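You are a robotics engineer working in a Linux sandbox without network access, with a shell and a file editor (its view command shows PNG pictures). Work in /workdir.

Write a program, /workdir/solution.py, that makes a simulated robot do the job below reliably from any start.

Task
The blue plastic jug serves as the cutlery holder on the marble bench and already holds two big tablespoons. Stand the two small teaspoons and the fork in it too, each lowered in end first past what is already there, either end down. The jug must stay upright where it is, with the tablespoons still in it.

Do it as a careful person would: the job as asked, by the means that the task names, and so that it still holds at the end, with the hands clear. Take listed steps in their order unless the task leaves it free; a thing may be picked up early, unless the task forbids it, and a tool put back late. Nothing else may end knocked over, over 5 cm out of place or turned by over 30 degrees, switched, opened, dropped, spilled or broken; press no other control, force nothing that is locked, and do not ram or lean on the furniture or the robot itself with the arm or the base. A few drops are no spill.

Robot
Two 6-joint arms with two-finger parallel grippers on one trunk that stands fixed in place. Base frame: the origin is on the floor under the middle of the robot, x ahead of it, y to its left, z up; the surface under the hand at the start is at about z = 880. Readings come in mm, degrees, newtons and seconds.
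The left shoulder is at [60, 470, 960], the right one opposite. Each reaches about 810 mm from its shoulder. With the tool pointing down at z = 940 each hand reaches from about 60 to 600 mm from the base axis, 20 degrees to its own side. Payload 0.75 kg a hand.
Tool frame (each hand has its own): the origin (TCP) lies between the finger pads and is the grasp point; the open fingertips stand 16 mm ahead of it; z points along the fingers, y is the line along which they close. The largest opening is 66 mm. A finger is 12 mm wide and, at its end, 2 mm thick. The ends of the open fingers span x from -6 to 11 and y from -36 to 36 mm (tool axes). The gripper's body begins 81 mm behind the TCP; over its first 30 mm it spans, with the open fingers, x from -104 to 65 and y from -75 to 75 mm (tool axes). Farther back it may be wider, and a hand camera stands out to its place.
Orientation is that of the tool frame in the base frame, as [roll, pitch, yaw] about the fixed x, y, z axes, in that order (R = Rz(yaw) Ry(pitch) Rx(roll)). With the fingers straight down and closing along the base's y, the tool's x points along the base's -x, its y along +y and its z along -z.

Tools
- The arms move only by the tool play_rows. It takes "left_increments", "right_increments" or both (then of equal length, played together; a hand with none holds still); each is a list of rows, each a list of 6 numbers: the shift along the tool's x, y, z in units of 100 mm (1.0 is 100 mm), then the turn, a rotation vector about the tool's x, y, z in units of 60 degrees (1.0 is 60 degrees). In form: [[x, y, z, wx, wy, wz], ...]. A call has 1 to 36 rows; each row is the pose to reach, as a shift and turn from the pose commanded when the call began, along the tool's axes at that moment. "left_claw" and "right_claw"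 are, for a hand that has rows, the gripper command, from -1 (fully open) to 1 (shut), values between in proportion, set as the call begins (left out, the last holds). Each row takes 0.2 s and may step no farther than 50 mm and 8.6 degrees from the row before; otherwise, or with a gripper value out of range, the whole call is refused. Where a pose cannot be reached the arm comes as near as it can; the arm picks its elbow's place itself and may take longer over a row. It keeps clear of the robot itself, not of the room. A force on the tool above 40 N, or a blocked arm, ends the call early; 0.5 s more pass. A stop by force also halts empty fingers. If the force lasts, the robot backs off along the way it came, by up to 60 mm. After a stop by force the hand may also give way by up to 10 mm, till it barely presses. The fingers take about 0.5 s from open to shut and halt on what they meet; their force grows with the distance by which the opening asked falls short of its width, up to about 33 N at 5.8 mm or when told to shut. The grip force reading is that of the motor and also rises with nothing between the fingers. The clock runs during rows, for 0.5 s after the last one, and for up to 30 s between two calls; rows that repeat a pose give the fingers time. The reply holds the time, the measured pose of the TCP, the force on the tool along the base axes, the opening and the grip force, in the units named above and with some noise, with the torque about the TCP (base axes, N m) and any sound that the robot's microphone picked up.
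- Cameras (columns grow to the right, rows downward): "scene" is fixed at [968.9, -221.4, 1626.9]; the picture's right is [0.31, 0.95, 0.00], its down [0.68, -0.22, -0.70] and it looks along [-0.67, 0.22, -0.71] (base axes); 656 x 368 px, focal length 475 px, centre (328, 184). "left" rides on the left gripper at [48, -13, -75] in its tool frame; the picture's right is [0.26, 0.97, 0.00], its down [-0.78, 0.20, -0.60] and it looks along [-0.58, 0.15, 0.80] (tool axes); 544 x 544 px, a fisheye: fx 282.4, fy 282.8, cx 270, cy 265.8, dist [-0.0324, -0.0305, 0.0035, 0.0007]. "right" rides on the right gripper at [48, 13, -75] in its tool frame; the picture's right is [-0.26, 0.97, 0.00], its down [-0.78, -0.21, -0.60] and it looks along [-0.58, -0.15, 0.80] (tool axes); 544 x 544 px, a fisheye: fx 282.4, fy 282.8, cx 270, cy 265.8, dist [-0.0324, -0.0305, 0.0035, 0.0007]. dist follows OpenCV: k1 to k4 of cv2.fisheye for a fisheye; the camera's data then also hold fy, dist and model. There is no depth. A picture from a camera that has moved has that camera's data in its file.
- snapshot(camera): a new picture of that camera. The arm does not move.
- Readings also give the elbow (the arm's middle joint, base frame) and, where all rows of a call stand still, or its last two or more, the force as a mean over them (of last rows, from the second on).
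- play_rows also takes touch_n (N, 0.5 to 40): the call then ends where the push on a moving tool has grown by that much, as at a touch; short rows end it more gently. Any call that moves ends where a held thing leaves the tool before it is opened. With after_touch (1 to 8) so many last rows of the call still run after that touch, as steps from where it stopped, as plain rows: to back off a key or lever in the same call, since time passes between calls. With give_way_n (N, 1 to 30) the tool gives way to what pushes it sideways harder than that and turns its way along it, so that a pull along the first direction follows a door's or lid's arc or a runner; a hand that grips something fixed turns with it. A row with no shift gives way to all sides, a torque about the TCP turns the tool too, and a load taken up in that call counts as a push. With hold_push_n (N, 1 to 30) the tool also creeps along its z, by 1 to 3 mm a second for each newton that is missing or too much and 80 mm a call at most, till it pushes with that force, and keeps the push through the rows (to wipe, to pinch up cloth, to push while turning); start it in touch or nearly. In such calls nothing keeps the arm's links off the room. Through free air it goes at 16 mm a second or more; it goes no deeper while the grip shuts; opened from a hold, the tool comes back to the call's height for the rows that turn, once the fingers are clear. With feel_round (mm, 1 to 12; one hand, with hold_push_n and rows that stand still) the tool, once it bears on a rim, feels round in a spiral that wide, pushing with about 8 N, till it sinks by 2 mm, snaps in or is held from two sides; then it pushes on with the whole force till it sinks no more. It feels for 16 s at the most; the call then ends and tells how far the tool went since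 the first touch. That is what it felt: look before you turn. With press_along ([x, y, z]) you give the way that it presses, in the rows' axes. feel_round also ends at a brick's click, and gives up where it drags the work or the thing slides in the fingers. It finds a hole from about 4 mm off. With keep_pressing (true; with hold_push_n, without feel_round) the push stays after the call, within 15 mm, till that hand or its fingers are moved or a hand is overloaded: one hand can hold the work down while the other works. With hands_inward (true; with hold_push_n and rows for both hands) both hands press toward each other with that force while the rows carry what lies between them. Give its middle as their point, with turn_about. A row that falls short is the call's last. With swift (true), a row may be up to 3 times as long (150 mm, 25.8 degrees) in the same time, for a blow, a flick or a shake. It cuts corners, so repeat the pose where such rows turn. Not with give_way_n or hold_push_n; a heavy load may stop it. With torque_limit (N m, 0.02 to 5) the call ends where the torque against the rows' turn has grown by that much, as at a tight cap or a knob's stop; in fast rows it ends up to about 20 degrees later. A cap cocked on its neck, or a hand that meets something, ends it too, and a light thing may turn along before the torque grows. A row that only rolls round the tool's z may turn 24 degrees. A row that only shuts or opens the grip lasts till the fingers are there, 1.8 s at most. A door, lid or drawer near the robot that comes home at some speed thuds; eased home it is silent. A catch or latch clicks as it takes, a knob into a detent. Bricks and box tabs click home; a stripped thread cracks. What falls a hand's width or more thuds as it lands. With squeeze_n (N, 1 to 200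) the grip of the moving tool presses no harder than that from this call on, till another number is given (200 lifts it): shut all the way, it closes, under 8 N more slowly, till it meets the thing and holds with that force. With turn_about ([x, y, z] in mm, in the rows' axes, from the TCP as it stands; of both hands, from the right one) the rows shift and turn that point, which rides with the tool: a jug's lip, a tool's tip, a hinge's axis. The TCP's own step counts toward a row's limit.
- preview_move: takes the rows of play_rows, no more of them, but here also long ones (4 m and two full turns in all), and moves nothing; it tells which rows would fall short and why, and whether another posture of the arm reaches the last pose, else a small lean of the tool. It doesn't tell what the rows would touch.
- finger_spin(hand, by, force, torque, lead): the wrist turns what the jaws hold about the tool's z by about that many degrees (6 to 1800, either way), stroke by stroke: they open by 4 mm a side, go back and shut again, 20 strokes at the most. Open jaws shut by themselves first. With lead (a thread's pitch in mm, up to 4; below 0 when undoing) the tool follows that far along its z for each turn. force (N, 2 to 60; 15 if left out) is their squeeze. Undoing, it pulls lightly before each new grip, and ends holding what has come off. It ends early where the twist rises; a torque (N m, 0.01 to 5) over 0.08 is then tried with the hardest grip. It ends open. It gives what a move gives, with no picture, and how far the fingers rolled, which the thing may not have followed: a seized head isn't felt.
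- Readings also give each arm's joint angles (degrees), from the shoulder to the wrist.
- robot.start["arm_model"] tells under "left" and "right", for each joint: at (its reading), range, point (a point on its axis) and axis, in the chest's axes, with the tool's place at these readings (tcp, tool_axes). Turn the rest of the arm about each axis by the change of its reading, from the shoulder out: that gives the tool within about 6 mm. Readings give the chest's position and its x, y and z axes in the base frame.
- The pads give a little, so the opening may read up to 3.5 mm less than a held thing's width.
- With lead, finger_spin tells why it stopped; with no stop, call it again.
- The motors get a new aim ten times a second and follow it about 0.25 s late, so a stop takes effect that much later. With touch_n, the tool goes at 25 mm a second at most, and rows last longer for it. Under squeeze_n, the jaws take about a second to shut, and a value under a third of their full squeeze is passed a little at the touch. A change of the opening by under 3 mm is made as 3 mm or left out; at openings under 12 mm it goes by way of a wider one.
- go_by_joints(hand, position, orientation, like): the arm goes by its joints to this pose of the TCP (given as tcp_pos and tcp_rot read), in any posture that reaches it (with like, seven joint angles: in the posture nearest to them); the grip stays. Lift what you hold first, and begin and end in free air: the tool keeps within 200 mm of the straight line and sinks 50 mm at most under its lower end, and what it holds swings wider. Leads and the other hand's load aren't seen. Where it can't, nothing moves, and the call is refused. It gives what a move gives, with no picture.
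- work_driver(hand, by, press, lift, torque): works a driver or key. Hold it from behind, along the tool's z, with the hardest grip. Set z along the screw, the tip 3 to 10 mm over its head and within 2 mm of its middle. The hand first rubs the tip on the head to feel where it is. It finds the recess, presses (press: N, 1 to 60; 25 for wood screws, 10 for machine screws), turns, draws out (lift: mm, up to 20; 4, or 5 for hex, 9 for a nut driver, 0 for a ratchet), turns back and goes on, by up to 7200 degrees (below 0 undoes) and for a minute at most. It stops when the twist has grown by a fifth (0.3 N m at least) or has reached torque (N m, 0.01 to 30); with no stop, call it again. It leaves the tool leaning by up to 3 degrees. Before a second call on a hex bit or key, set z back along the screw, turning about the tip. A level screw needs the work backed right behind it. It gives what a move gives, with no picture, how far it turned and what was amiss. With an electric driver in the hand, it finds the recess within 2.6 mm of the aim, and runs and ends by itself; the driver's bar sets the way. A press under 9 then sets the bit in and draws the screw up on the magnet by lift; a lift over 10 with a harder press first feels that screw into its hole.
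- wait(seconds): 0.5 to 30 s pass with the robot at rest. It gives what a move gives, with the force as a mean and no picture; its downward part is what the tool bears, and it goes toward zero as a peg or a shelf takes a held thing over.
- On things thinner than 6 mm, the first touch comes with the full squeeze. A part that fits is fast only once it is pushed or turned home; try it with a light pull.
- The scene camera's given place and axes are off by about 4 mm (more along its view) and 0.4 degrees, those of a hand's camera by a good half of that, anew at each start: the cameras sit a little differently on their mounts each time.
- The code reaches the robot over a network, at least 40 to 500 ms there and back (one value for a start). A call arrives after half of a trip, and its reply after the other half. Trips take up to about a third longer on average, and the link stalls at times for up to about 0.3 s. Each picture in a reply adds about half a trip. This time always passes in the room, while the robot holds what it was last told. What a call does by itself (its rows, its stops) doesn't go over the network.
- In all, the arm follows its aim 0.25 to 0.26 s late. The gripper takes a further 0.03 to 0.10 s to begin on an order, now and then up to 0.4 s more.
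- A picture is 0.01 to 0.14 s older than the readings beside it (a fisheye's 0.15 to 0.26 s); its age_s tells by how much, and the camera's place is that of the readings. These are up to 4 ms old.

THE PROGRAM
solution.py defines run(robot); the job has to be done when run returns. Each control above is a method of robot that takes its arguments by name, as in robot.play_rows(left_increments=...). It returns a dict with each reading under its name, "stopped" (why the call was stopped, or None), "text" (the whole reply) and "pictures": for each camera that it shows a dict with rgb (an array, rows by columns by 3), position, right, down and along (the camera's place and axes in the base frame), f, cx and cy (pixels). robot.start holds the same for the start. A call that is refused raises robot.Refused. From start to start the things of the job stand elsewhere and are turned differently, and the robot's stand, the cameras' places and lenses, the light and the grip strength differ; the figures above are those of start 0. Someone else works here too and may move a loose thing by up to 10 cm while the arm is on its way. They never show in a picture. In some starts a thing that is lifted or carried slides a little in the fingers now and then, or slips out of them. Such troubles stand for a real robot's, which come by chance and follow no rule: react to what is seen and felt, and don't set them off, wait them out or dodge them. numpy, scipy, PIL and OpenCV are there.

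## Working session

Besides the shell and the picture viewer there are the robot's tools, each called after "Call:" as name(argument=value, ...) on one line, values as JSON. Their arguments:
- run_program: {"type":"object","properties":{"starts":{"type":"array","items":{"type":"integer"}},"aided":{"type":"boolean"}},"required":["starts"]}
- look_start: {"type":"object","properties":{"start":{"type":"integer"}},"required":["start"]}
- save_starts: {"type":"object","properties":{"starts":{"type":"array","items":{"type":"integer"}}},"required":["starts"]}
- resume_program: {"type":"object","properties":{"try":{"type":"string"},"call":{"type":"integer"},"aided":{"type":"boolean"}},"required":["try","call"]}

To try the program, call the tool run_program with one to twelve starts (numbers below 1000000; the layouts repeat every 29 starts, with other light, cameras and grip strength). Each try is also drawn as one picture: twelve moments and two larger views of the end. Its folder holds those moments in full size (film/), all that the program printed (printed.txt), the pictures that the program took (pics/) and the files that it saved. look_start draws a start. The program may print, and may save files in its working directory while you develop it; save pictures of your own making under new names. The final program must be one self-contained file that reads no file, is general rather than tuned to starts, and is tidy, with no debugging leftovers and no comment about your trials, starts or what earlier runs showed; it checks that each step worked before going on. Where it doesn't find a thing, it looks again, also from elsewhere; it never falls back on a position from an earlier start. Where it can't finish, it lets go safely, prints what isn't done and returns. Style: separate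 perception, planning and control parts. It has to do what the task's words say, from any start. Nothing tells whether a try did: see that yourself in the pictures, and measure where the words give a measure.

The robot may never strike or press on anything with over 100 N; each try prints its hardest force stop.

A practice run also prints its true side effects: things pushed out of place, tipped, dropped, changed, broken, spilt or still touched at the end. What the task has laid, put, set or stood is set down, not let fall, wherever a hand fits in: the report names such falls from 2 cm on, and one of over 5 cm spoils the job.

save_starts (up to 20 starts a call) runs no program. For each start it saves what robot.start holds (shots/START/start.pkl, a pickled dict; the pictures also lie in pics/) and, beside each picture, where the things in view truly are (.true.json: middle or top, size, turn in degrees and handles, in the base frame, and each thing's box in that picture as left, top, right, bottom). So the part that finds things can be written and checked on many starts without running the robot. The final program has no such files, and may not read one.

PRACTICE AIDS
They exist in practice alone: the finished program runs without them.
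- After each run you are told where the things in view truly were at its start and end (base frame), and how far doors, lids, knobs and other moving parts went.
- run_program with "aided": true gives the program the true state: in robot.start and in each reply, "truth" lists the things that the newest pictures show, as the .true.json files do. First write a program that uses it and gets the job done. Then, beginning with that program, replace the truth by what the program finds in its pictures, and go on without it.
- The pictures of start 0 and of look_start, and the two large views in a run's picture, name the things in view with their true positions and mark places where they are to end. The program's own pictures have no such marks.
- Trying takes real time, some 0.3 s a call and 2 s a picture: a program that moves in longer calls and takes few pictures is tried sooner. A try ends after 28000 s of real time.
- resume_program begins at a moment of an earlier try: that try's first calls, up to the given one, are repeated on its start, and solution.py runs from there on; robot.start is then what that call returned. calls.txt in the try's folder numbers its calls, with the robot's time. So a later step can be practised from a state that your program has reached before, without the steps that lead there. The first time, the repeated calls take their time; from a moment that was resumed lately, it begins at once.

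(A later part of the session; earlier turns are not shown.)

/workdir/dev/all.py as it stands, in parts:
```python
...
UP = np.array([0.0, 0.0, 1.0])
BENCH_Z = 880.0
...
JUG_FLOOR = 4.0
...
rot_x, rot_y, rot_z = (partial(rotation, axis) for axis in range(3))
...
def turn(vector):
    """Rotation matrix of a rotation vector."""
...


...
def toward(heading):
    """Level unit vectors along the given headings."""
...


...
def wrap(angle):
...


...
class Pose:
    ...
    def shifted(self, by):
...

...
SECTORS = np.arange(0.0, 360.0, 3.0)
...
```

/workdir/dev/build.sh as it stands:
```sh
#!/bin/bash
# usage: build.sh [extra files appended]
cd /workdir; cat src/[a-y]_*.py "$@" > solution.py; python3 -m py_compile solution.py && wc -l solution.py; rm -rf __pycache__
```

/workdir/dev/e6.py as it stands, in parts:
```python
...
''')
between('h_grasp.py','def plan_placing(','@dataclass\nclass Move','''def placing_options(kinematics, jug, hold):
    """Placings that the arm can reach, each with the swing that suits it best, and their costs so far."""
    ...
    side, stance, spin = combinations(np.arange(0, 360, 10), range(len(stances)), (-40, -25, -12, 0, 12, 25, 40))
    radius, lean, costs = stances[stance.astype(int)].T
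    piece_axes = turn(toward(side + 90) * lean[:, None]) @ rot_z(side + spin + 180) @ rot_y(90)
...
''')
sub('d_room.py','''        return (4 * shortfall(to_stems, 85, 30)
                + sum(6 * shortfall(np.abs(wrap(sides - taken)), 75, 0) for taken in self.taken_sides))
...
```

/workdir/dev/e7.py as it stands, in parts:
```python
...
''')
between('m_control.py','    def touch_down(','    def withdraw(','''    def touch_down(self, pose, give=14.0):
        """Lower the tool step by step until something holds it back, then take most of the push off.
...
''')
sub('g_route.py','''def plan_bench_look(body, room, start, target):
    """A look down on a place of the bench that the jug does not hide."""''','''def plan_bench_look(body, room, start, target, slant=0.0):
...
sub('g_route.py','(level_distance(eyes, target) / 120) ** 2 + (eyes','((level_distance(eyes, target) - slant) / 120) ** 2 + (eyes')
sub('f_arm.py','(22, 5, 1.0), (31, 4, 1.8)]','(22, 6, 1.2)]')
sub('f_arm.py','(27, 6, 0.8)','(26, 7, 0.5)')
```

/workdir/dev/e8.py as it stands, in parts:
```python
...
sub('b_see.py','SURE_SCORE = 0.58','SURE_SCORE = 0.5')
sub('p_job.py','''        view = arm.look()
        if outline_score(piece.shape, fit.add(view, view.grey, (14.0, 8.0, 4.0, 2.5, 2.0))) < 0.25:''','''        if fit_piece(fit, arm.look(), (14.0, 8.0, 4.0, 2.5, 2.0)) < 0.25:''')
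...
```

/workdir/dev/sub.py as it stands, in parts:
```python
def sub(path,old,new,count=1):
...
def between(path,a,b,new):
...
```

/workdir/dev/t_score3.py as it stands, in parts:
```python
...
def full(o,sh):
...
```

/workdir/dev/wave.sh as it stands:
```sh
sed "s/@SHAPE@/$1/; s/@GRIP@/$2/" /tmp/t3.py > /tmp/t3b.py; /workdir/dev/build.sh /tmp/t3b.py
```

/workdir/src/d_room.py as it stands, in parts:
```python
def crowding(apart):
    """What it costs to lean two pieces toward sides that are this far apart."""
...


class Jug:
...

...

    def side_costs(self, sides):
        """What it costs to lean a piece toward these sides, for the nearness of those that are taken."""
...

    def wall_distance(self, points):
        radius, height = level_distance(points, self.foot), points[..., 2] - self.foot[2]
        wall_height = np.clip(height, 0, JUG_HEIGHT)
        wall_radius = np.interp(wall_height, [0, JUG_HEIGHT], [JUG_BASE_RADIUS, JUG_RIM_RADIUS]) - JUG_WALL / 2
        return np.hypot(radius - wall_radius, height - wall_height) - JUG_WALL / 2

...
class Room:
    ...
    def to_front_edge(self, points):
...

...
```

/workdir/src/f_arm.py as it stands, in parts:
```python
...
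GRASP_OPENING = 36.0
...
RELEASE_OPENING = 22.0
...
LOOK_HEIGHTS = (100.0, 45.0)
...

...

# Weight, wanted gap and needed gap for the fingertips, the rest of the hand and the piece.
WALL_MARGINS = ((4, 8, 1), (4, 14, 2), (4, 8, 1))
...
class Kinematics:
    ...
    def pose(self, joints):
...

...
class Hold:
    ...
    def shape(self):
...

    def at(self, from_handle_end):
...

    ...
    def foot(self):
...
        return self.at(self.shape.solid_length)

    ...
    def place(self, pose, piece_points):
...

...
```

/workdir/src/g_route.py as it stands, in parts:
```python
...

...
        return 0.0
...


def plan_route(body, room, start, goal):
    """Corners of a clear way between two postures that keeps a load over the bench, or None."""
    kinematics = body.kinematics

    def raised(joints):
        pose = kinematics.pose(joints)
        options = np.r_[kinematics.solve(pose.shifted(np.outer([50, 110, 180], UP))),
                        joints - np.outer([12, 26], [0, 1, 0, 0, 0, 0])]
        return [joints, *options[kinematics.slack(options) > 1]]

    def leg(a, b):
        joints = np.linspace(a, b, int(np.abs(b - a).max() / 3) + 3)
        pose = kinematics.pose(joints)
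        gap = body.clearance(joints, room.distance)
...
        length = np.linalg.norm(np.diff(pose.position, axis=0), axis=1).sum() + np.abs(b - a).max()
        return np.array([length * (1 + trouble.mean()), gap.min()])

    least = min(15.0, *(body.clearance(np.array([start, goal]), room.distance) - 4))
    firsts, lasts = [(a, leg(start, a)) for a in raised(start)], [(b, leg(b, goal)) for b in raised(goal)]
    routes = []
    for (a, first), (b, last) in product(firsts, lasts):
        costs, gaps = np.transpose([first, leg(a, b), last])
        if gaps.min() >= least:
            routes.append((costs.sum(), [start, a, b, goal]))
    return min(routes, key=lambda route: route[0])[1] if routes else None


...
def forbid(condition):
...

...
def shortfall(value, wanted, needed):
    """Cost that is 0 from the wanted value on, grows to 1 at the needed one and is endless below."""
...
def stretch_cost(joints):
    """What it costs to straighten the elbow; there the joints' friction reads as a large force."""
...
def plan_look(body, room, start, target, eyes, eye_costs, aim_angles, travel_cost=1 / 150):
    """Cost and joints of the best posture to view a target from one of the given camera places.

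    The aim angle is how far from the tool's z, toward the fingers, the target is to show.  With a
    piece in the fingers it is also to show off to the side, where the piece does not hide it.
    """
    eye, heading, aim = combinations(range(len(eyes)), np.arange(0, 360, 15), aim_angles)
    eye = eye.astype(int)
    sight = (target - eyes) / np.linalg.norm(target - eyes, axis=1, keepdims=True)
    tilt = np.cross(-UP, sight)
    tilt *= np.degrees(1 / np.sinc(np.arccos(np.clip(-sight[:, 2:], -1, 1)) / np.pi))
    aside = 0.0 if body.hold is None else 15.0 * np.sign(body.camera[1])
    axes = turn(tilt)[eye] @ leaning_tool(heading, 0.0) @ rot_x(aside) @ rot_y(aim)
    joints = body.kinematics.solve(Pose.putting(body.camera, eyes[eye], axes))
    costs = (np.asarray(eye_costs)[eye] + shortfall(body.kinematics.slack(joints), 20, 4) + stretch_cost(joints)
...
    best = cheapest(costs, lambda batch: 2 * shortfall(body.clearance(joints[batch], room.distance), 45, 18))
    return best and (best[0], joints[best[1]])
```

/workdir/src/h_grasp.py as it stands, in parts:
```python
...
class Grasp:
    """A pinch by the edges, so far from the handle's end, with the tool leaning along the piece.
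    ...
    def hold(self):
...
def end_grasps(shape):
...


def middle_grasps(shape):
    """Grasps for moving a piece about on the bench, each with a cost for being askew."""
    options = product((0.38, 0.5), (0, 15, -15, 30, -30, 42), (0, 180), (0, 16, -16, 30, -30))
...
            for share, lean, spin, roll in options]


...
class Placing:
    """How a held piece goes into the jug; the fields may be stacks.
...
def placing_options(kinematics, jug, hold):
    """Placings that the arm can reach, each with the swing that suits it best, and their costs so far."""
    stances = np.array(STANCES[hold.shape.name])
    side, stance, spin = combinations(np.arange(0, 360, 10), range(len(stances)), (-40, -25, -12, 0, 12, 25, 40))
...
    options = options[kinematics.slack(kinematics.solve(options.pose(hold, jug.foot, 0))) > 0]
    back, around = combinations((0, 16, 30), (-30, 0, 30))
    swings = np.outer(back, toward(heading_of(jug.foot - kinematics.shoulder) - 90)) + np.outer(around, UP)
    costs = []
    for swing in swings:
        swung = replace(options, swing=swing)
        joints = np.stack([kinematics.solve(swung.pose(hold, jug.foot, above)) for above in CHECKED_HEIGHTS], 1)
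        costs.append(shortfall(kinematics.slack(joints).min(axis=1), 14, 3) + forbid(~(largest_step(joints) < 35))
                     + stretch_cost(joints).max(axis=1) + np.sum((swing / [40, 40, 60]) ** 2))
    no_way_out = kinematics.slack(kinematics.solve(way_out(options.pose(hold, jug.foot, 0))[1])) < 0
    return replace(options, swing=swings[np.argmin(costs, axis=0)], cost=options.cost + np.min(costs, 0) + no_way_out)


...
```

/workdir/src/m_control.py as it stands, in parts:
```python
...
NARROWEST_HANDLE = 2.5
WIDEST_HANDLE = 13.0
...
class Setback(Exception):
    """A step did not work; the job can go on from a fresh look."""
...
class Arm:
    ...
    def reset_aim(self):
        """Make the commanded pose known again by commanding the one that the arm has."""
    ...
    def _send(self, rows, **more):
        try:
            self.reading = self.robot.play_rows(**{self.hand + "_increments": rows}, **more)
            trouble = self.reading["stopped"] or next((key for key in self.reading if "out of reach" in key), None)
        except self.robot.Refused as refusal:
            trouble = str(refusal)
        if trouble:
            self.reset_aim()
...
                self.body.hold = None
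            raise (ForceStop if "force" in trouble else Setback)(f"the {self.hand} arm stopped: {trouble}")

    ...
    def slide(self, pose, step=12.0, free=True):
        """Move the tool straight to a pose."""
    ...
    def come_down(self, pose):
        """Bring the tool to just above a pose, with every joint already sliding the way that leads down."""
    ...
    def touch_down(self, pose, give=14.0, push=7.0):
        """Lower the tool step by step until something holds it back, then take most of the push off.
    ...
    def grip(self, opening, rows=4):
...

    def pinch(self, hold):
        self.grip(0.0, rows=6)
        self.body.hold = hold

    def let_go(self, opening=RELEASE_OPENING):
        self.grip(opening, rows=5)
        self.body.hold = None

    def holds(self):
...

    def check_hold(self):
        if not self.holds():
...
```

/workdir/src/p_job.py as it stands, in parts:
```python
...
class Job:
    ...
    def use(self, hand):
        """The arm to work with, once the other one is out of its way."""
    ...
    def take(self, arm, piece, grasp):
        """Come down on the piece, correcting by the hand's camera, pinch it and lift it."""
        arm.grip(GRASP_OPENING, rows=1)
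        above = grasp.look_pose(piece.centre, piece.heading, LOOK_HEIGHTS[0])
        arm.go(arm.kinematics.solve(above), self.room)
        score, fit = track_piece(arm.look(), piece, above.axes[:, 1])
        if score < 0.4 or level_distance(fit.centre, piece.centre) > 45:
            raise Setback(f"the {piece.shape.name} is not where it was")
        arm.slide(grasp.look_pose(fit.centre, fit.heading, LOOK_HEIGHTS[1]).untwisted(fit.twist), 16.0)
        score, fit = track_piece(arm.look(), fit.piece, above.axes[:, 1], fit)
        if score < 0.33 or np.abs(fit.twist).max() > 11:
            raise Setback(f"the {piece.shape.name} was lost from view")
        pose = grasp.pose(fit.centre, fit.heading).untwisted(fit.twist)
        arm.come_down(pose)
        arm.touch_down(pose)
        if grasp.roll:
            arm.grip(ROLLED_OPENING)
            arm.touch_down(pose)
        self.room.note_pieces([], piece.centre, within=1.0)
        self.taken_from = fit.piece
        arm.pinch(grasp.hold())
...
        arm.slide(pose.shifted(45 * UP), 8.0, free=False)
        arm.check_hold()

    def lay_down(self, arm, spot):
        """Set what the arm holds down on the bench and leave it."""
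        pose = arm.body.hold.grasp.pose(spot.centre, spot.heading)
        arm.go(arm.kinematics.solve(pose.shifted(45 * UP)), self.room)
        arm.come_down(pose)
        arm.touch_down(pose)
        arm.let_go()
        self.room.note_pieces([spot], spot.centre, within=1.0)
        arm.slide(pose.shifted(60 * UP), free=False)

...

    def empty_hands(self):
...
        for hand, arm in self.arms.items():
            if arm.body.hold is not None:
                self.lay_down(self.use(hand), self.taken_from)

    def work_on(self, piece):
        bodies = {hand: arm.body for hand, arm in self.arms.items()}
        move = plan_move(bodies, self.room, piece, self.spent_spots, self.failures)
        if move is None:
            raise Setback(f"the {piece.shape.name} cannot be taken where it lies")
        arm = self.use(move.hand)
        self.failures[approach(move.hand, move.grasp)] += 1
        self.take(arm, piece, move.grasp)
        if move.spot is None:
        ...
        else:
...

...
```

Call:
run_program(starts=[107,101], aided=true)

```text
start 107: the program ran to its end; ended at 178 s after 101 calls; force stops 0; side effects: spoon is still touched; picture: runs/031_start107/film.png
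truly, at the start (base frame, mm): teaspoon middle [294.0, 424.0, 883.0], turned 153.0 degrees; jug top [391.0, 79.0, 884.0], turned 15.0 degrees; teaspoon middle [311.0, 231.0, 883.0], turned -118.0 degrees; fork middle [321.0, -65.0, 884.0], turned 77.0 degrees; pomegranate half middle [573.0, -465.0, 916.0], turned 90.0 degrees; lemon half middle [573.0, -370.0, 911.0], turned 90.0 degrees; fruit board middle [620.0, -370.0, 888.0], turned -90.0 degrees; orange half middle [573.0, -275.0, 915.0], turned 90.0 degrees; pomegranate half middle [667.0, -465.0, 916.0], turned 90.0 degrees; lemon half middle [667.0, -370.0, 911.0], turned 90.0 degrees; drinking glass middle [690.0, -584.0, 933.0], turned 90.0 degrees; orange half middle [667.0, -275.0, 915.0], turned 90.0 degrees; top table linen drawer middle [583.0, -586.0, 754.0], slid to 0.0 (shut 0.0, open 580.0); soup bowl middle [620.0, -720.0, 911.0], turned 90.0 degrees; dough ball middle [620.0, 450.0, 909.0], turned 90.0 degrees; dough ball middle [620.0, 525.0, 909.0], turned 90.0 degrees
truly, at the end (base frame, mm): teaspoon middle [294.0, 424.0, 883.0], turned 153.0 degrees; jug top [391.0, 79.0, 884.0], turned 15.0 degrees; teaspoon middle [358.0, 252.0, 952.0], turned -101.0 degrees; fork middle [321.0, -65.0, 884.0], turned 77.0 degrees; tablespoon middle [414.0, 98.0, 964.0], turned -64.0 degrees; measuring jug middle [415.0, 85.0, 945.0], turned 15.0 degrees; tablespoon middle [430.0, 92.0, 971.0], turned 5.0 degrees; coffee cup middle [564.0, 230.0, 906.0], turned 90.0 degrees; arak glass middle [564.0, 130.0, 921.0], turned 90.0 degrees; tea glass middle [564.0, 50.0, 924.0], turned 90.0 degrees; dough ball middle [620.0, 375.0, 909.0], turned 90.0 degrees; dough ball middle [620.0, 450.0, 909.0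], turned 90.0 degrees; dough board middle [620.0, 450.0, 886.0], turned -90.0 degrees; pomegranate half middle [573.0, -465.0, 916.0], turned 90.0 degrees; coffee bean beaker middle [720.0, 249.0, 923.0], turned -90.0 degrees; lemon half middle [573.0, -370.0, 911.0], turned 90.0 degrees
truly, parts that move: top table linen drawer slides from 0 (shut) to 580 (open) mm: 0 at the start, 0 to 0 on the way, 0 at the end
start 102.0 9.6 948.0 [59.9  3.4 -1.9] [0]
up   109.5 9.1 1099.0 [52.8  0.3 -2.8] [88]
down 117.5 9.1 975.0 [52.2  1.6 -4.1] [2]
up   125.0 9.1 1100.0 [52.6  1.1 -2.5] [88]
down 133.0 9.1 973.0 [52.8  2.5 -3.1] [3]
up   140.4 8.8 1098.0 [50.   0.5 -4.4] [91]
down 148.4 8.8 972.0 [49.8  1.9 -5.8] [4]
up   155.8 8.5 1104.0 [44.9  0.2 -6. ] [95]
down 163.3 8.5 973.0 [44.6  1.7 -6.6] [8]
up   170.7 8.2 1102.0 [41.5 -0.1 -6.2] [98]
down 178.1 8.2 972.0 [42.   1.3 -7.2] [10]

start 101: the program ran to its end; ended at 125 s after 60 calls; force stops 0; side effects: spoon is still touched; picture: runs/031_start101/film.png
truly, at the start (base frame, mm): teaspoon middle [417.0, 223.0, 883.0], turned -29.0 degrees; teaspoon middle [514.0, 193.0, 883.0], turned 161.0 degrees; fork middle [451.0, -264.0, 884.0], turned 162.0 degrees; tablespoon middle [408.0, -36.0, 971.0], turned 171.0 degrees; tablespoon middle [422.0, -44.0, 964.0], turned 102.0 degrees; measuring jug middle [424.0, -32.0, 945.0], turned -179.0 degrees; coffee cup middle [632.0, 130.0, 906.0], turned 90.0 degrees; dough ball middle [620.0, 275.0, 909.0], turned 90.0 degrees; tea glass middle [632.0, -50.0, 924.0], turned 90.0 degrees; arak glass middle [632.0, 30.0, 921.0], turned 90.0 degrees; dough ball middle [620.0, 350.0, 909.0], turned 90.0 degrees; dough board middle [620.0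, 350.0, 886.0], turned -90.0 degrees; clay dish middle [652.0, -188.0, 899.0], turned 90.0 degrees; dough ball middle [620.0, 425.0, 909.0], turned 90.0 degrees; orange half middle [573.0, -375.0, 915.0], turned 90.0 degrees; coffee bean beaker middle [720.0, 149.0, 923.0], turned -90.0 degrees
truly, at the end (base frame, mm): teaspoon middle [417.0, 207.0, 942.0], turned -29.0 degrees; jug top [449.0, -32.0, 884.0], turned -179.0 degrees; teaspoon middle [514.0, 193.0, 883.0], turned 161.0 degrees; fork middle [451.0, -264.0, 884.0], turned 162.0 degrees; tablespoon middle [408.0, -36.0, 971.0], turned 171.0 degrees; measuring jug middle [424.0, -32.0, 945.0], turned -179.0 degrees; tablespoon middle [422.0, -44.0, 964.0], turned 102.0 degrees; coffee cup middle [632.0, 130.0, 906.0], turned 90.0 degrees; dough ball middle [620.0, 275.0, 909.0], turned 90.0 degrees; arak glass middle [632.0, 30.0, 921.0], turned 90.0 degrees; dough board middle [620.0, 350.0, 886.0], turned -90.0 degrees; coffee bean beaker middle [720.0, 149.0, 923.0], turned -90.0 degrees; tea glass middle [632.0, -50.0, 924.0], turned 90.0 degrees; lemon half middle [573.0, -470.0, 911.0], turned 90.0 degrees; pomegranate half middle [573.0, -565.0, 916.0], turned 90.0 degrees; orange half middle [573.0, -375.0, 915.0], turned 90.0 degrees
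start 61.2 9.9 938.0 [57.9 -2.8  0.1] [1]
up   67.6 9.9 1095.0 [63.8  0.8 -3.4] [76]
down 74.0 9.9 955.0 [57.5 -4.1 -2.2] [4]
up   80.3 9.6 1100.0 [58.4 -0.2 -6. ] [80]
down 86.7 9.6 964.0 [54.  -4.5 -2.1] [4]
up   93.2 9.6 1099.0 [58.4 -0.7 -5.6] [80]
down 99.6 9.6 958.0 [53.  -4.7 -2.1] [5]
up   105.9 9.3 1103.0 [55.3  0.1 -6.7] [82]
down 112.3 9.3 957.0 [49.3 -4.5 -3.6] [6]
up   118.6 9.1 1101.0 [53.2 -0.9 -7.3] [84]
down 125.0 9.1 961.0 [46.  -4.1 -3.6] [8]
```

```bash
cd /workdir; cp -r src /tmp/src_022; python3 - <<'EOF'
import sys; sys.path.insert(0,'/workdir/dev')
from sub import *
sub('f_arm.py','''END_GRIPS = {"teaspoon": [(19.0, 0.0)], "fork": [(68.0, 0.0), (118.0, 180.0)]}''','''END_GRIPS = {"teaspoon": 19.0, "fork": 68.0}''')
between('f_arm.py','# How a piece may stand','# Weight, wanted gap','''# How a piece may stand when it is let go: its foot's distance from the jug's axis, its lean toward the
# wall, its slant toward the tablespoons, and a cost.  A steep teaspoon tends to slide along the wall;
# with a slant it slides the way where the tablespoons' stems soon stop it.
STANCES = {"teaspoon": [(14, 12, 0, 0.6), (18, 11.5, 0, 0.0), (21, 10.5, 0, 0.5), (21, 10.5, 2, 0.2),
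                        (24, 9, 0, 3.0), (24, 9, 4, 0.8), (27, 7, 0, 9.0), (27, 7, 5, 1.8)],
           "fork": [(13, 11.5, 0, 0.3), (17, 10, 0, 0.0), (22, 8, 0, 0.2), (26, 7, 0, 0.5), (22, 6, 0, 1.2)]}
LONGEST_SLIDE = 115.0

''')
sub('f_arm.py','''        """The end that the fingers lean toward."""
        return self.at(0.0 if self.grasp.spin else self.shape.solid_length)''','''        """The end that goes into the jug first."""
        return self.at(self.shape.solid_length)''')
sub('h_grasp.py','''    """Grasps that leave the piece sticking out ahead of the fingers."""
    return [Grasp(shape, from_end, lean, spin)
            for from_end, spin in END_GRIPS[shape.name] for lean in (48.0, 43.0, 37.0)]''','''    """Grasps on the wide part of the handle that leave the head sticking out ahead of the fingers."""
    return [Grasp(shape, END_GRIPS[shape.name], lean) for lean in (48.0, 43.0, 37.0)]''')
sub('h_grasp.py','''    return [((lean / 35) ** 2 + (0.52 - share) * 5 + (roll / 13) ** 2, Grasp(shape, share * shape.length, lean, spin, roll))
            for share, lean, spin, roll in options]''','''    return [((lean / 35) ** 2 + (roll / 13) ** 2, Grasp(shape, share * shape.length, lean, spin, roll))
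            for share, lean, spin, roll in options]''')
sub('h_grasp.py','product((0.52, 0.35),','product((0.38, 0.5),')
between('h_grasp.py','    radius, lean, costs = stances[','    options = options[kinematics.slack','''    radius, lean, slant, costs = stances[stance.astype(int)].T
    to_stems = jug.to_stems(side)
    tilt = toward(side + 90) * lean[:, None] - toward(side) * (np.sign(to_stems) * slant)[:, None]
    axes = turn(tilt) @ rot_z(side + spin + 180) @ rot_y(90) @ hold.axes.T
    costs = costs + (spin / 45) ** 2 + jug.side_costs(side) + forbid((slant > 0) & (np.abs(to_stems) > LONGEST_SLIDE))
    options = Placing(toward(side) * radius[:, None] + JUG_FLOOR * UP, axes, np.zeros_like(tilt), side, costs)
    options = options[np.isfinite(costs)]
''')
between('d_room.py','    def side_costs(self','    def wall_distance','''    def to_stems(self, sides):
        """Angles from these sides to the nearest stem."""
        angles = np.c_[wrap(SECTORS[self.stems] - sides[:, None]), np.full(len(sides), 180.0)]
        return angles[np.arange(len(sides)), np.abs(angles).argmin(axis=1)]

    def side_costs(self, sides):
        """What it costs to lean a piece toward these sides, for the nearness of those that are taken."""
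        return (4 * shortfall(np.abs(self.to_stems(sides)), 85, 30)
                + sum(crowding(sides - taken) for taken in self.taken_sides))

''')
# carrying
sub('g_route.py','''def plan_route(body, room, start, goal):''','''def carrying_cost(body, room, joints):
    """What it costs to hold a piece high, or where it could bounce off the bench if it slipped."""
    if body.hold is None:
        return 0.0
    load = body.kinematics.pose(joints).place(body.hold.at([body.hold.shape.length / 2]))[..., 0, :]
    height = load[..., 2] - BENCH_Z
    return np.nan_to_num(height / 250 + (np.maximum(45 + 0.3 * height - room.to_front_edge(load), 0) / 40) ** 2)


def plan_route(body, room, start, goal):''')
between('g_route.py','        trouble = (np.maximum(45 - gap','        length = np.linalg.norm(np.diff(pose','''        trouble = (np.maximum(45 - gap, 0) / 8) ** 2 + stretch_cost(joints) + carrying_cost(body, room, joints)
''')
sub('g_route.py','''             + np.nan_to_num(np.abs(joints - start).max(axis=1)) * travel_cost)''','''             + carrying_cost(body, room, joints) + np.nan_to_num(np.abs(joints - start).max(axis=1)) * travel_cost)''')
# holding
sub('m_control.py','''        if trouble:
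            self.reset_aim()
''','''        if trouble:
            self.reset_aim()
            if "left the tool" in trouble:
                self.body.hold = None
''')
between('m_control.py','    def pinch(self, hold)',None,'''    def pinch(self, hold):
        self.grip(0.0, rows=6)
        self.body.hold = hold

    def let_go(self, opening=RELEASE_OPENING):
        self.grip(opening, rows=5)
        self.body.hold = None

    def holds(self):
        """Whether the fingers are shut on something as wide as a handle."""
        return self.body.hold is not None and NARROWEST_HANDLE < self.width < WIDEST_HANDLE

    def check_hold(self):
        if not self.holds():
            raise Setback(f"the {self.hand} hand has lost its hold")
''')
between('p_job.py','        arm.pinch(grasp.hold())','    def lay_down','''        arm.pinch(grasp.hold())
        if not arm.holds():
            arm.let_go(GRASP_OPENING)
        arm.slide(pose.shifted(45 * UP), 8.0, free=False)
        arm.check_hold()

''')
sub('p_job.py','''        arm.check_hold()
        arm.come_down(pose)
        arm.touch_down(pose)
        arm.let_go()''','''        arm.come_down(pose)
        arm.touch_down(pose)
        arm.let_go()''')
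between('p_job.py','    def empty_hands','    def work_on','''    def empty_hands(self):
        """Lay what may still be held back where it was taken from."""
        for hand, arm in self.arms.items():
            if arm.body.hold is not None:
                self.lay_down(self.use(hand), self.taken_from)

''')
EOF
dev/build.sh; cd dev; sed -i 's/ {"U" if m.grasp.spin else ""}//' t_plan.py; (python3 t_plan.py 0 15 > /tmp/p1.txt 2>&1 &) ; python3 t_plan.py 15 29 > /tmp/p2.txt 2>&1; sleep 25; cat /tmp/p1.txt /tmp/p2.txt | sed 's/ E[0-9]*//g; s/ w[0-9]*//g; s/ c[0-9.]*\// c/g' | cut -c1-170
```

```text
1721 solution.py
 0 e287 | t l43 c8.2 s 118 r27 l9 g4 | t l43 c10.0 s  78 r18 l11 g8 | f R(r14.0) l48 c10.1 s 148 r22 l6 g8 1s
 1 e356 | t l43 c8.4 s  77 r18 l11 g8 | t R(l12.8) l48 c9.4 s 137 r27 l9 g-2 | f l48 c5.5 s-173 r22 l6 g8 2s
 2 e269 | t R(l11.2) l48 c8.0 s -90 r27 l9 g0 | t R(l11.5) l48 c7.5 s-150 r21 l10 g1 | f R(r8.6) l48 c4.8 s 150 r22 l8 g-1 5s
 3 e293 | t R(l10.8) l48 c6.3 s-144 r18 l11 g0 | t l48 c5.9 s -84 r27 l9 g2 | f l48 c5.4 s 156 r17 l10 g1 3s
 4 e242 | t l48 c4.6 s 112 r24 l10 g3 | t R(l13.4) l48 c8.4 s 162 r18 l11 g-1 | f r48 c4.3 s-128 r22 l6 g1 3s
 5 e248 | t l48 c5.9 s 115 r27 l9 g1 | t l48 c5.2 s-125 r21 l10 g-1 | f R(r7.8) l43 c4.1 s -75 r26 l7 g8 3s
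 6 e290 | t l43 c6.7 s -91 r24 l10 g-2 | t l37 c11.5 s -61 r18 l11 g6 | f R(r6.5) l48 c2.0 s-161 r22 l8 g6 3s
 7 e350 | t R(l9.4) l48 c6.1 s 107 r27 l9 g4 | t R(l10.5) l48 c7.1 s -83 r27 l9 g5 | f R(r10.2) r43 c5.9 s 177 r26 l7 g4 5s
 8 e296 | t R(l10.4) l48 c6.0 s-151 r18 l11 g1 | t l48 c6.1 s -81 r27 l9 g4 | f R(r13.4) r37 c10.3 s -61 r26 l7 g5 4s
 9 e350 | t l48 c6.1 s 177 r21 l10 g-0 | t R(l10.5) l48 c6.2 s 107 r27 l9 g3 | f l37 c8.8 s 127 r22 l8 g7 3s
10 e269 | t l48 c6.4 s 174 r21 l10 g1 | t R(l10.2) l48 c6.2 s 114 r27 l9 g1 | f r37 c8.6 s-126 r26 l7 g-2 2s
11 e296 | t R(l10.7) l43 c6.7 s 118 r24 l10 g-2 | t R(l12.9) l48 c9.5 s 158 r18 l11 g-1 | f R(r16.0) l37 c8.3 s  88 r26 l7 g8 4s
12 e341 | t l48 c6.2 s 108 r24 l10 g4 | t l48 c6.0 s -82 r24 l10 g4 | f r37 c9.5 s 158 r22 l6 g2 1s
13 e293 | t l48 c5.6 s 105 r27 l9 g5 | t l48 c8.7 s 155 r18 l11 g-1 | f R(r13.9) l43 c8.6 s -55 r17 l10 g7 2s
14 e257 | t r48 c6.4 s-121 r21 l10 g-3 | t R(l15.1) l37 c11.4 s 119 r24 l10 g-3 | f R(r7.8) r48 c4.5 s 179 r22 l6 g1 5s
15 e308 | t l48 c7.1 s -86 r27 l9 g5 | t l37 c12.0 s -46 r18 l11 g6 | f R(r5.6) r43 c2.5 s 124 r26 l7 g6 3s
16 e266 | t l43 c6.7 s -93 r24 l10 g-2 | t R(l12.2) l48 c7.7 s-143 r18 l11 g-1 | f r43 c2.1 s 127 r26 l7 g6 3s
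17 e251 | t l48 c6.5 s  94 r21 l10 g7 | t l48 c4.9 s 154 r21 l10 g0 | f r37 c2.4 s -96 r26 l7 g6 2s
18 e284 | t R(l11.5) l48 c5.8 s -84 r27 l9 g3 | t l48 c4.8 s 156 r21 l10 g-1 | f R(r8.0) l43 c3.2 s-134 r26 l7 g5 5s
19 e356 | t R(l9.9) l48 c6.4 s 167 r18 l11 g-1 | t R(l9.0) l48 c5.7 s 107 r27 l9 g4 | f R(r16.1) l48 c7.8 s-143 r17 l10 g5 4s
21 e248 | t R(l10.0) l48 c6.6 s 153 r21 l10 g-0 | t l48 c5.7 s -87 r27 l9 g2 | f r48 c7.9 s-127 r22 l6 g8 4s
22 e302 | t l48 c6.3 s 172 r18 l11 g1 | t R(l9.4) l48 c6.1 s 112 r24 l10 g3 | f R(r13.0) r43 c9.9 s-108 r22 l6 g0 3s
23 e344 | t R(l13.7) l48 c10.4 s 153 r24 l9 g-2 | t R(l14.9) l48 c10.9 s-127 r24 l9 g-3 | f R(r8.5) r37 c3.7 s -77 r26 l7 g8 5s
24 e278 | t l48 c5.9 s 156 r21 l10 g0 | t l48 c5.7 s-124 r21 l10 g-2 | f R(r7.9) l37 c4.1 s -74 r26 l7 g8 2s
25 e242 | t l37 c10.5 s  95 r21 l10 g5 | t R(l15.9) l48 c10.5 s 175 r21 l10 g2 | f R(r9.8) r37 c6.6 s-125 r26 l7 g-2 3s
26 e272 | t l48 c5.3 s 109 r24 l10 g3 | t l48 c5.4 s -81 r27 l9 g5 | f R(r5.5) l48 c1.9 s 169 r22 l8 g8 2s
27 e296 | t R(l9.9) l48 c6.4 s-146 r18 l11 g0 | t R(l9.9) l48 c6.1 s -86 r27 l9 g2 | f R(r6.4) r37 c2.6 s 104 r26 l7 g8 6s
28 e251 | t l48 c5.8 s 116 r27 l9 g1 | t R(l10.8) l48 c7.5 s -84 r27 l9 g5 | f r43 c2.5 s-174 r22 l8 g6 3s
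```

```bash
cd /workdir; sed -i 's/the {self.hand} hand has lost its hold/the {self.hand} hand holds no handle/' src/m_control.py; dev/build.sh dev/dbg.py
```

```text
1819 solution.py
```

Call:
run_program(starts=[100,101,105,107,108,12,26,28], aided=true)

```text
start 100: the program ran to its end; ended at 557 s after 285 calls; force stops 0; side effects: none; picture: runs/032_start100/film.png
truly, at the start (base frame, mm): teaspoon middle [319.0, 316.0, 883.0], turned -16.0 degrees; teaspoon middle [374.0, 206.0, 883.0], turned -100.0 degrees; fork middle [384.0, -261.0, 884.0], turned -67.0 degrees; measuring jug middle [433.0, 73.0, 945.0], turned -105.0 degrees; tablespoon middle [444.0, 67.0, 964.0], turned 177.0 degrees; tablespoon middle [432.0, 57.0, 971.0], turned -114.0 degrees; coffee cup middle [640.0, 183.0, 906.0], turned 90.0 degrees; arak glass middle [640.0, 83.0, 921.0], turned 90.0 degrees; dough ball middle [670.0, 275.0, 909.0], turned 90.0 degrees; dough ball middle [670.0, 350.0, 909.0], turned 90.0 degrees; tea glass middle [640.0, 3.0, 924.0], turned 90.0 degrees; dough board middle [670.0, 350.0, 886.0], turned -90.0 degrees; dough ball middle [670.0, 425.0, 909.0], turned 90.0 degrees; clay dish middle [660.0, -135.0, 899.0], turned 90.0 degrees
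truly, at the end (base frame, mm): teaspoon middle [476.0, 113.0, 941.0], turned 92.0 degrees; jug top [443.0, 102.0, 884.0], turned -111.0 degrees; teaspoon middle [458.0, 132.0, 945.0], turned 140.0 degrees; fork middle [484.0, 102.0, 977.0], turned 106.0 degrees; lemon half middle [623.0, -470.0, 911.0], turned 90.0 degrees; pomegranate half middle [623.0, -565.0, 916.0], turned 90.0 degrees; orange half middle [623.0, -375.0, 915.0], turned 90.0 degrees
truly, parts that move: left bowl cupboard door turns from 0 (shut) to 100 (open) degrees: 0 at the start, 0 to 0 on the way, 0 at the end
Setback: the teaspoon was lost from view.
A teaspoon stands in the jug.
A teaspoon stands in the jug.
A fork stands in the jug.
All three are in the jug.

start 101: the program ran to its end; ended at 467 s after 308 calls; force stops 0; side effects: none; picture: runs/032_start101/film.png
truly, at the start (base frame, mm): teaspoon middle [417.0, 223.0, 883.0], turned -29.0 degrees; teaspoon middle [514.0, 193.0, 883.0], turned 161.0 degrees; fork middle [451.0, -264.0, 884.0], turned 162.0 degrees; tablespoon middle [408.0, -36.0, 971.0], turned 171.0 degrees; tablespoon middle [422.0, -44.0, 964.0], turned 102.0 degrees; measuring jug middle [424.0, -32.0, 945.0], turned -179.0 degrees; coffee cup middle [632.0, 130.0, 906.0], turned 90.0 degrees; dough ball middle [620.0, 275.0, 909.0], turned 90.0 degrees; tea glass middle [632.0, -50.0, 924.0], turned 90.0 degrees; arak glass middle [632.0, 30.0, 921.0], turned 90.0 degrees; dough ball middle [620.0, 350.0, 909.0], turned 90.0 degrees; dough board middle [620.0, 350.0, 886.0], turned -90.0 degrees; clay dish middle [652.0, -188.0, 899.0], turned 90.0 degrees; dough ball middle [620.0, 425.0, 909.0], turned 90.0 degrees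; orange half middle [573.0, -375.0, 915.0], turned 90.0 degrees; coffee bean beaker middle [720.0, 149.0, 923.0], turned -90.0 degrees
truly, at the end (base frame, mm): jug top [449.0, -32.0, 884.0], turned -179.0 degrees; teaspoon middle [425.0, -16.0, 941.0], turned -169.0 degrees; fork middle [489.0, -48.0, 978.0], turned 76.0 degrees; lemon half middle [573.0, -470.0, 911.0], turned 90.0 degrees; pomegranate half middle [573.0, -565.0, 916.0], turned 90.0 degrees; orange half middle [573.0, -375.0, 915.0], turned 90.0 degrees; dough cloth middle [369.0, 742.0, 883.0], its own corners [[278.0, 821.0, 881.0], [278.0, 814.0, 883.0], [283.0, 814.0, 884.0], [289.0, 818.0, 886.0]], 27% lying open; garlic clove middle [551.0, 597.0, 886.0], turned 154.0 degrees; garlic clove middle [552.0, 648.0, 886.0], turned 122.0 degrees; fruit board middle [620.0, -470.0, 888.0], turned -90.0 degrees; dough ball middle [620.0, 350.0, 909.0], turned 90.0 degrees; garlic clove middle [549.0, 692.0, 886.0], turned 89.0 degrees; wooden pestle middle [623.0, 606.0, 899.0], turned -166.0 degrees
A teaspoon stands in the jug.
A teaspoon was let go in the jug but does not show; looking for it round the jug.
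A fork stands in the jug.
All three are in the jug.

start 105: the program ran to its end; ended at 438 s after 277 calls; force stops 0; side effects: none; picture: runs/032_start105/film.png
truly, at the start (base frame, mm): teaspoon middle [379.0, 238.0, 883.0], turned 74.0 degrees; jug top [363.0, 81.0, 884.0], turned 84.0 degrees; teaspoon middle [532.0, 409.0, 883.0], turned -146.0 degrees; fork middle [358.0, -107.0, 884.0], turned 40.0 degrees; pomegranate half middle [623.0, -465.0, 916.0], turned 90.0 degrees; lemon half middle [623.0, -370.0, 911.0], turned 90.0 degrees; tablespoon middle [364.0, 122.0, 971.0], turned 74.0 degrees; tablespoon middle [354.0, 110.0, 964.0], turned 5.0 degrees; measuring jug middle [366.0, 105.0, 945.0], turned 84.0 degrees; orange half middle [623.0, -275.0, 915.0], turned 90.0 degrees; fruit board middle [670.0, -370.0, 888.0], turned -90.0 degrees; pomegranate half middle [717.0, -465.0, 916.0], turned 90.0 degrees; coffee cup middle [640.0, 264.0, 906.0], turned 90.0 degrees; lemon half middle [717.0, -370.0, 911.0], turned 90.0 degrees; dough ball middle [670.0, 375.0, 909.0], turned 90.0 degrees; drinking glass middle [740.0, -584.0, 933.0], turned 90.0 degrees
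truly, at the end (base frame, mm): teaspoon middle [346.0, 47.0, 945.0], turned -28.0 degrees; jug top [360.0, 79.0, 884.0], turned 87.0 degrees; teaspoon middle [396.0, 90.0, 945.0], turned 112.0 degrees; fork middle [392.0, 51.0, 978.0], turned 47.0 degrees; pomegranate half middle [623.0, -465.0, 916.0], turned 90.0 degrees; tablespoon middle [359.0, 119.0, 971.0], turned 78.0 degrees; lemon half middle [623.0, -370.0, 911.0], turned 90.0 degrees; tablespoon middle [350.0, 107.0, 965.0], turned 4.0 degrees; measuring jug middle [361.0, 103.0, 945.0], turned 87.0 degrees
truly, parts that move: top table linen drawer slides from 0 (shut) to 580 (open) mm: 0 at the start, 0 to 0 on the way, 0 at the end; dough press ram slides from 0 (shut) to 86 (open) mm: -0 at the start, -0 to -0 on the way, -0 at the end; right bowl cupboard door turns from 0 (shut) to 100 (open) degrees: 0 at the start, 0 to 0 on the way, 0 at the end; left bowl cupboard door turns from 0 (shut) to 100 (open) degrees: 0 at the start, 0 to 0 on the way, 0 at the end
A teaspoon stands in the jug.
A teaspoon stands in the jug.
A fork stands in the jug.
All three are in the jug.

start 107: the program ran to its end; ended at 389 s after 272 calls; force stops 0; side effects: none; picture: runs/032_start107/film.png
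truly, at the start (base frame, mm): teaspoon middle [294.0, 424.0, 883.0], turned 153.0 degrees; jug top [391.0, 79.0, 884.0], turned 15.0 degrees; teaspoon middle [311.0, 231.0, 883.0], turned -118.0 degrees; fork middle [321.0, -65.0, 884.0], turned 77.0 degrees; pomegranate half middle [573.0, -465.0, 916.0], turned 90.0 degrees; lemon half middle [573.0, -370.0, 911.0], turned 90.0 degrees; fruit board middle [620.0, -370.0, 888.0], turned -90.0 degrees; orange half middle [573.0, -275.0, 915.0], turned 90.0 degrees; pomegranate half middle [667.0, -465.0, 916.0], turned 90.0 degrees; lemon half middle [667.0, -370.0, 911.0], turned 90.0 degrees; drinking glass middle [690.0, -584.0, 933.0], turned 90.0 degrees; orange half middle [667.0, -275.0, 915.0], turned 90.0 degrees; top table linen drawer middle [583.0, -586.0, 754.0], slid to 0.0 (shut 0.0, open 580.0); soup bowl middle [620.0, -720.0, 911.0], turned 90.0 degrees; dough ball middle [620.0, 450.0, 909.0], turned 90.0 degrees; dough ball middle [620.0, 525.0, 909.0], turned 90.0 degrees
truly, at the end (base frame, mm): teaspoon middle [398.0, 44.0, 945.0], turned 26.0 degrees; jug top [385.0, 78.0, 884.0], turned 15.0 degrees; teaspoon middle [360.0, 52.0, 945.0], turned -34.0 degrees; fork middle [345.0, 75.0, 978.0], turned -63.0 degrees; pomegranate half middle [573.0, -465.0, 916.0], turned 90.0 degrees; lemon half middle [573.0, -370.0, 911.0], turned 90.0 degrees; dough ball middle [620.0, 450.0, 909.0], turned 90.0 degrees; dough ball middle [620.0, 525.0, 909.0], turned 90.0 degrees; dough ball middle [620.0, 375.0, 909.0], turned 90.0 degrees; dough board middle [620.0, 450.0, 886.0], turned -90.0 degrees; orange half middle [573.0, -275.0, 915.0], turned 90.0 degrees; garlic clove middle [551.0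, 697.0, 886.0], turned 154.0 degrees; coffee cup middle [564.0, 230.0, 906.0], turned 90.0 degrees; fruit board middle [620.0, -370.0, 888.0], turned -90.0 degrees
truly, parts that move: top table linen drawer slides from 0 (shut) to 580 (open) mm: 0 at the start, 0 to 0 on the way, 0 at the end
A teaspoon stands in the jug.
A teaspoon stands in the jug.
A fork stands in the jug.
All three are in the jug.

start 108: the program ran to its end; ended at 345 s after 230 calls; force stops 0; side effects: none; picture: runs/032_start108/film.png
truly, at the start (base frame, mm): teaspoon middle [297.0, 239.0, 883.0], turned -5.0 degrees; teaspoon middle [408.0, 297.0, 883.0], turned 162.0 degrees; fork middle [328.0, -157.0, 884.0], turned -5.0 degrees; tablespoon middle [371.0, 58.0, 964.0], turned -1.0 degrees; measuring jug middle [382.0, 53.0, 945.0], turned 77.0 degrees; tablespoon middle [383.0, 70.0, 971.0], turned 68.0 degrees; coffee cup middle [590.0, 233.0, 906.0], turned 90.0 degrees; tea glass middle [590.0, 53.0, 924.0], turned 90.0 degrees; arak glass middle [590.0, 133.0, 921.0], turned 90.0 degrees; dough ball middle [620.0, 325.0, 909.0], turned 90.0 degrees; clay dish middle [610.0, -85.0, 899.0], turned 90.0 degrees; dough ball middle [620.0, 400.0, 909.0], turned 90.0 degrees; dough board middle [620.0, 400.0, 886.0], turned -90.0 degrees; dough ball middle [620.0, 475.0, 909.0], turned 90.0 degrees; orange half middle [573.0, -325.0, 915.0], turned 90.0 degrees; coffee bean beaker middle [720.0, 199.0, 923.0], turned -90.0 degrees
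truly, at the end (base frame, mm): teaspoon middle [357.0, -1.0, 945.0], turned -41.0 degrees; jug top [381.0, 27.0, 884.0], turned 75.0 degrees; teaspoon middle [405.0, 44.0, 940.0], turned 108.0 degrees; fork middle [420.0, 18.0, 976.0], turned 89.0 degrees; pomegranate half middle [573.0, -515.0, 916.0], turned 90.0 degrees; lemon half middle [573.0, -420.0, 911.0], turned 90.0 degrees; orange half middle [573.0, -325.0, 915.0], turned 90.0 degrees; dough ball middle [620.0, 475.0, 909.0], turned 90.0 degrees; dough ball middle [620.0, 400.0, 909.0], turned 90.0 degrees; fruit board middle [620.0, -420.0, 888.0], turned -90.0 degrees; dough board middle [620.0, 400.0, 886.0], turned -90.0 degrees; dough ball middle [620.0, 325.0, 909.0], turned 90.0 degrees
A teaspoon stands in the jug.
A teaspoon stands in the jug.
A fork stands in the jug.
All three are in the jug.

start 12: the program ran to its end; ended at 308 s after 201 calls; force stops 0; side effects: none; picture: runs/032_start12/film.png
truly, at the start (base frame, mm): teaspoon middle [361.0, 259.0, 883.0], turned 173.0 degrees; jug top [414.0, 99.0, 884.0], turned -58.0 degrees; teaspoon middle [464.0, 293.0, 883.0], turned -150.0 degrees; fork middle [415.0, -232.0, 884.0], turned 15.0 degrees; tablespoon middle [438.0, 66.0, 971.0], turned -67.0 degrees; measuring jug middle [427.0, 78.0, 945.0], turned -58.0 degrees; tablespoon middle [439.0, 82.0, 964.0], turned -136.0 degrees; coffee cup middle [620.0, 180.0, 906.0], turned 90.0 degrees; tea glass middle [620.0, 0.0, 924.0], turned 90.0 degrees; dough ball middle [720.0, 325.0, 909.0], turned 90.0 degrees; arak glass middle [620.0, 80.0, 921.0], turned 90.0 degrees; dough ball middle [720.0, 400.0, 909.0], turned 90.0 degrees; dough board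 middle [720.0, 400.0, 886.0], turned -90.0 degrees; dough ball middle [720.0, 475.0, 909.0], turned 90.0 degrees; clay dish middle [640.0, -138.0, 899.0], turned 90.0 degrees
truly, at the end (base frame, mm): teaspoon middle [440.0, 120.0, 945.0], turned 127.0 degrees; jug top [412.0, 98.0, 884.0], turned -58.0 degrees; teaspoon middle [391.0, 66.0, 945.0], turned -42.0 degrees; fork middle [411.0, 141.0, 977.0], turned 170.0 degrees
truly, parts that move: left bowl cupboard door turns from 0 (shut) to 100 (open) degrees: 0 at the start, 0 to 0 on the way, 0 at the end
A teaspoon stands in the jug.
A teaspoon stands in the jug.
A fork stands in the jug.
All three are in the jug.

start 26: the program ran to its end; ended at 345 s after 231 calls; force stops 0; side effects: none; picture: runs/032_start26/film.png
truly, at the start (base frame, mm): teaspoon middle [327.0, 375.0, 883.0], turned -178.0 degrees; teaspoon middle [494.0, 275.0, 883.0], turned 173.0 degrees; fork middle [453.0, -139.0, 884.0], turned 62.0 degrees; tablespoon middle [381.0, 164.0, 971.0], turned -78.0 degrees; measuring jug middle [372.0, 178.0, 945.0], turned -69.0 degrees; tablespoon middle [384.0, 180.0, 964.0], turned -147.0 degrees; coffee cup middle [640.0, 279.0, 906.0], turned 90.0 degrees; tea glass middle [640.0, 99.0, 924.0], turned 90.0 degrees; dough ball middle [670.0, 375.0, 909.0], turned 90.0 degrees; clay dish middle [660.0, -39.0, 899.0], turned 90.0 degrees; arak glass middle [640.0, 179.0, 921.0], turned 90.0 degrees; dough ball middle [670.0, 450.0, 909.0], turned 90.0 degrees; dough board middle [670.0, 450.0, 886.0], turned -90.0 degrees; dough ball middle [670.0, 525.0, 909.0], turned 90.0 degrees; orange half middle [623.0, -275.0, 915.0], turned 90.0 degrees
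truly, at the end (base frame, mm): teaspoon middle [359.0, 175.0, 942.0], turned -45.0 degrees; jug top [365.0, 206.0, 884.0], turned -72.0 degrees; teaspoon middle [369.0, 242.0, 945.0], turned -165.0 degrees; fork middle [401.0, 228.0, 978.0], turned 128.0 degrees; measuring jug middle [373.0, 182.0, 945.0], turned -72.0 degrees; tablespoon middle [381.0, 182.0, 964.0], turned -150.0 degrees; tablespoon middle [379.0, 168.0, 971.0], turned -64.0 degrees; pomegranate half middle [623.0, -465.0, 916.0], turned 90.0 degrees; lemon half middle [623.0, -370.0, 911.0], turned 90.0 degrees
truly, parts that move: left bowl cupboard door turns from 0 (shut) to 100 (open) degrees: 0 at the start, 0 to 0 on the way, 0 at the end
A teaspoon stands in the jug.
A teaspoon stands in the jug.
A fork stands in the jug.
All three are in the jug.

start 28: the program ran to its end; ended at 377 s after 227 calls; force stops 0; side effects: none; picture: runs/032_start28/film.png
truly, at the start (base frame, mm): teaspoon middle [288.0, 285.0, 883.0], turned 162.0 degrees; jug top [372.0, 70.0, 884.0], turned -86.0 degrees; teaspoon middle [391.0, 281.0, 883.0], turned 16.0 degrees; fork middle [312.0, -184.0, 884.0], turned -64.0 degrees; tablespoon middle [378.0, 29.0, 971.0], turned -95.0 degrees; measuring jug middle [374.0, 45.0, 945.0], turned -86.0 degrees; tablespoon middle [386.0, 44.0, 964.0], turned -164.0 degrees; coffee cup middle [553.0, 180.0, 906.0], turned 90.0 degrees; dough ball middle [620.0, 325.0, 909.0], turned 90.0 degrees; dough ball middle [620.0, 400.0, 909.0], turned 90.0 degrees; dough board middle [620.0, 400.0, 886.0], turned -90.0 degrees; tea glass middle [553.0, 0.0, 924.0], turned 90.0 degrees; arak glass middle [553.0, 80.0, 921.0], turned 90.0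 degrees; dough ball middle [620.0, 475.0, 909.0], turned 90.0 degrees; clay dish middle [573.0, -138.0, 899.0], turned 90.0 degrees; coffee bean beaker middle [720.0, 199.0, 923.0], turned -90.0 degrees
truly, at the end (base frame, mm): teaspoon middle [357.0, 47.0, 942.0], turned -51.0 degrees; jug top [370.0, 76.0, 884.0], turned -82.0 degrees; teaspoon middle [393.0, 69.0, 938.0], turned 93.0 degrees; fork middle [368.0, 120.0, 978.0], turned 175.0 degrees; pomegranate half middle [573.0, -515.0, 916.0], turned 90.0 degrees; lemon half middle [573.0, -420.0, 911.0], turned 90.0 degrees; orange half middle [573.0, -325.0, 915.0], turned 90.0 degrees; garlic clove middle [551.0, 647.0, 886.0], turned 154.0 degrees; dough ball middle [620.0, 475.0, 909.0], turned 90.0 degrees; dough ball middle [620.0, 400.0, 909.0], turned 90.0 degrees; dough cloth middle [369.0, 792.0, 883.0], its own corners [[278.0, 871.0, 881.0], [278.0, 864.0, 883.0], [283.0, 864.0, 884.0], [289.0, 868.0, 886.0]], 27% lying open; fruit board middle [620.0, -420.0, 888.0], turned -90.0 degrees; dough board middle [620.0, 400.0, 886.0], turned -90.0 degrees; garlic clove middle [552.0, 698.0, 886.0], turned 122.0 degrees
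truly, parts that move: right bowl cupboard door turns from 0 (shut) to 100 (open) degrees: 0 at the start, 0 to 0 on the way, 0 at the end
A teaspoon stands in the jug.
A teaspoon stands in the jug.
A fork stands in the jug.
All three are in the jug.
```

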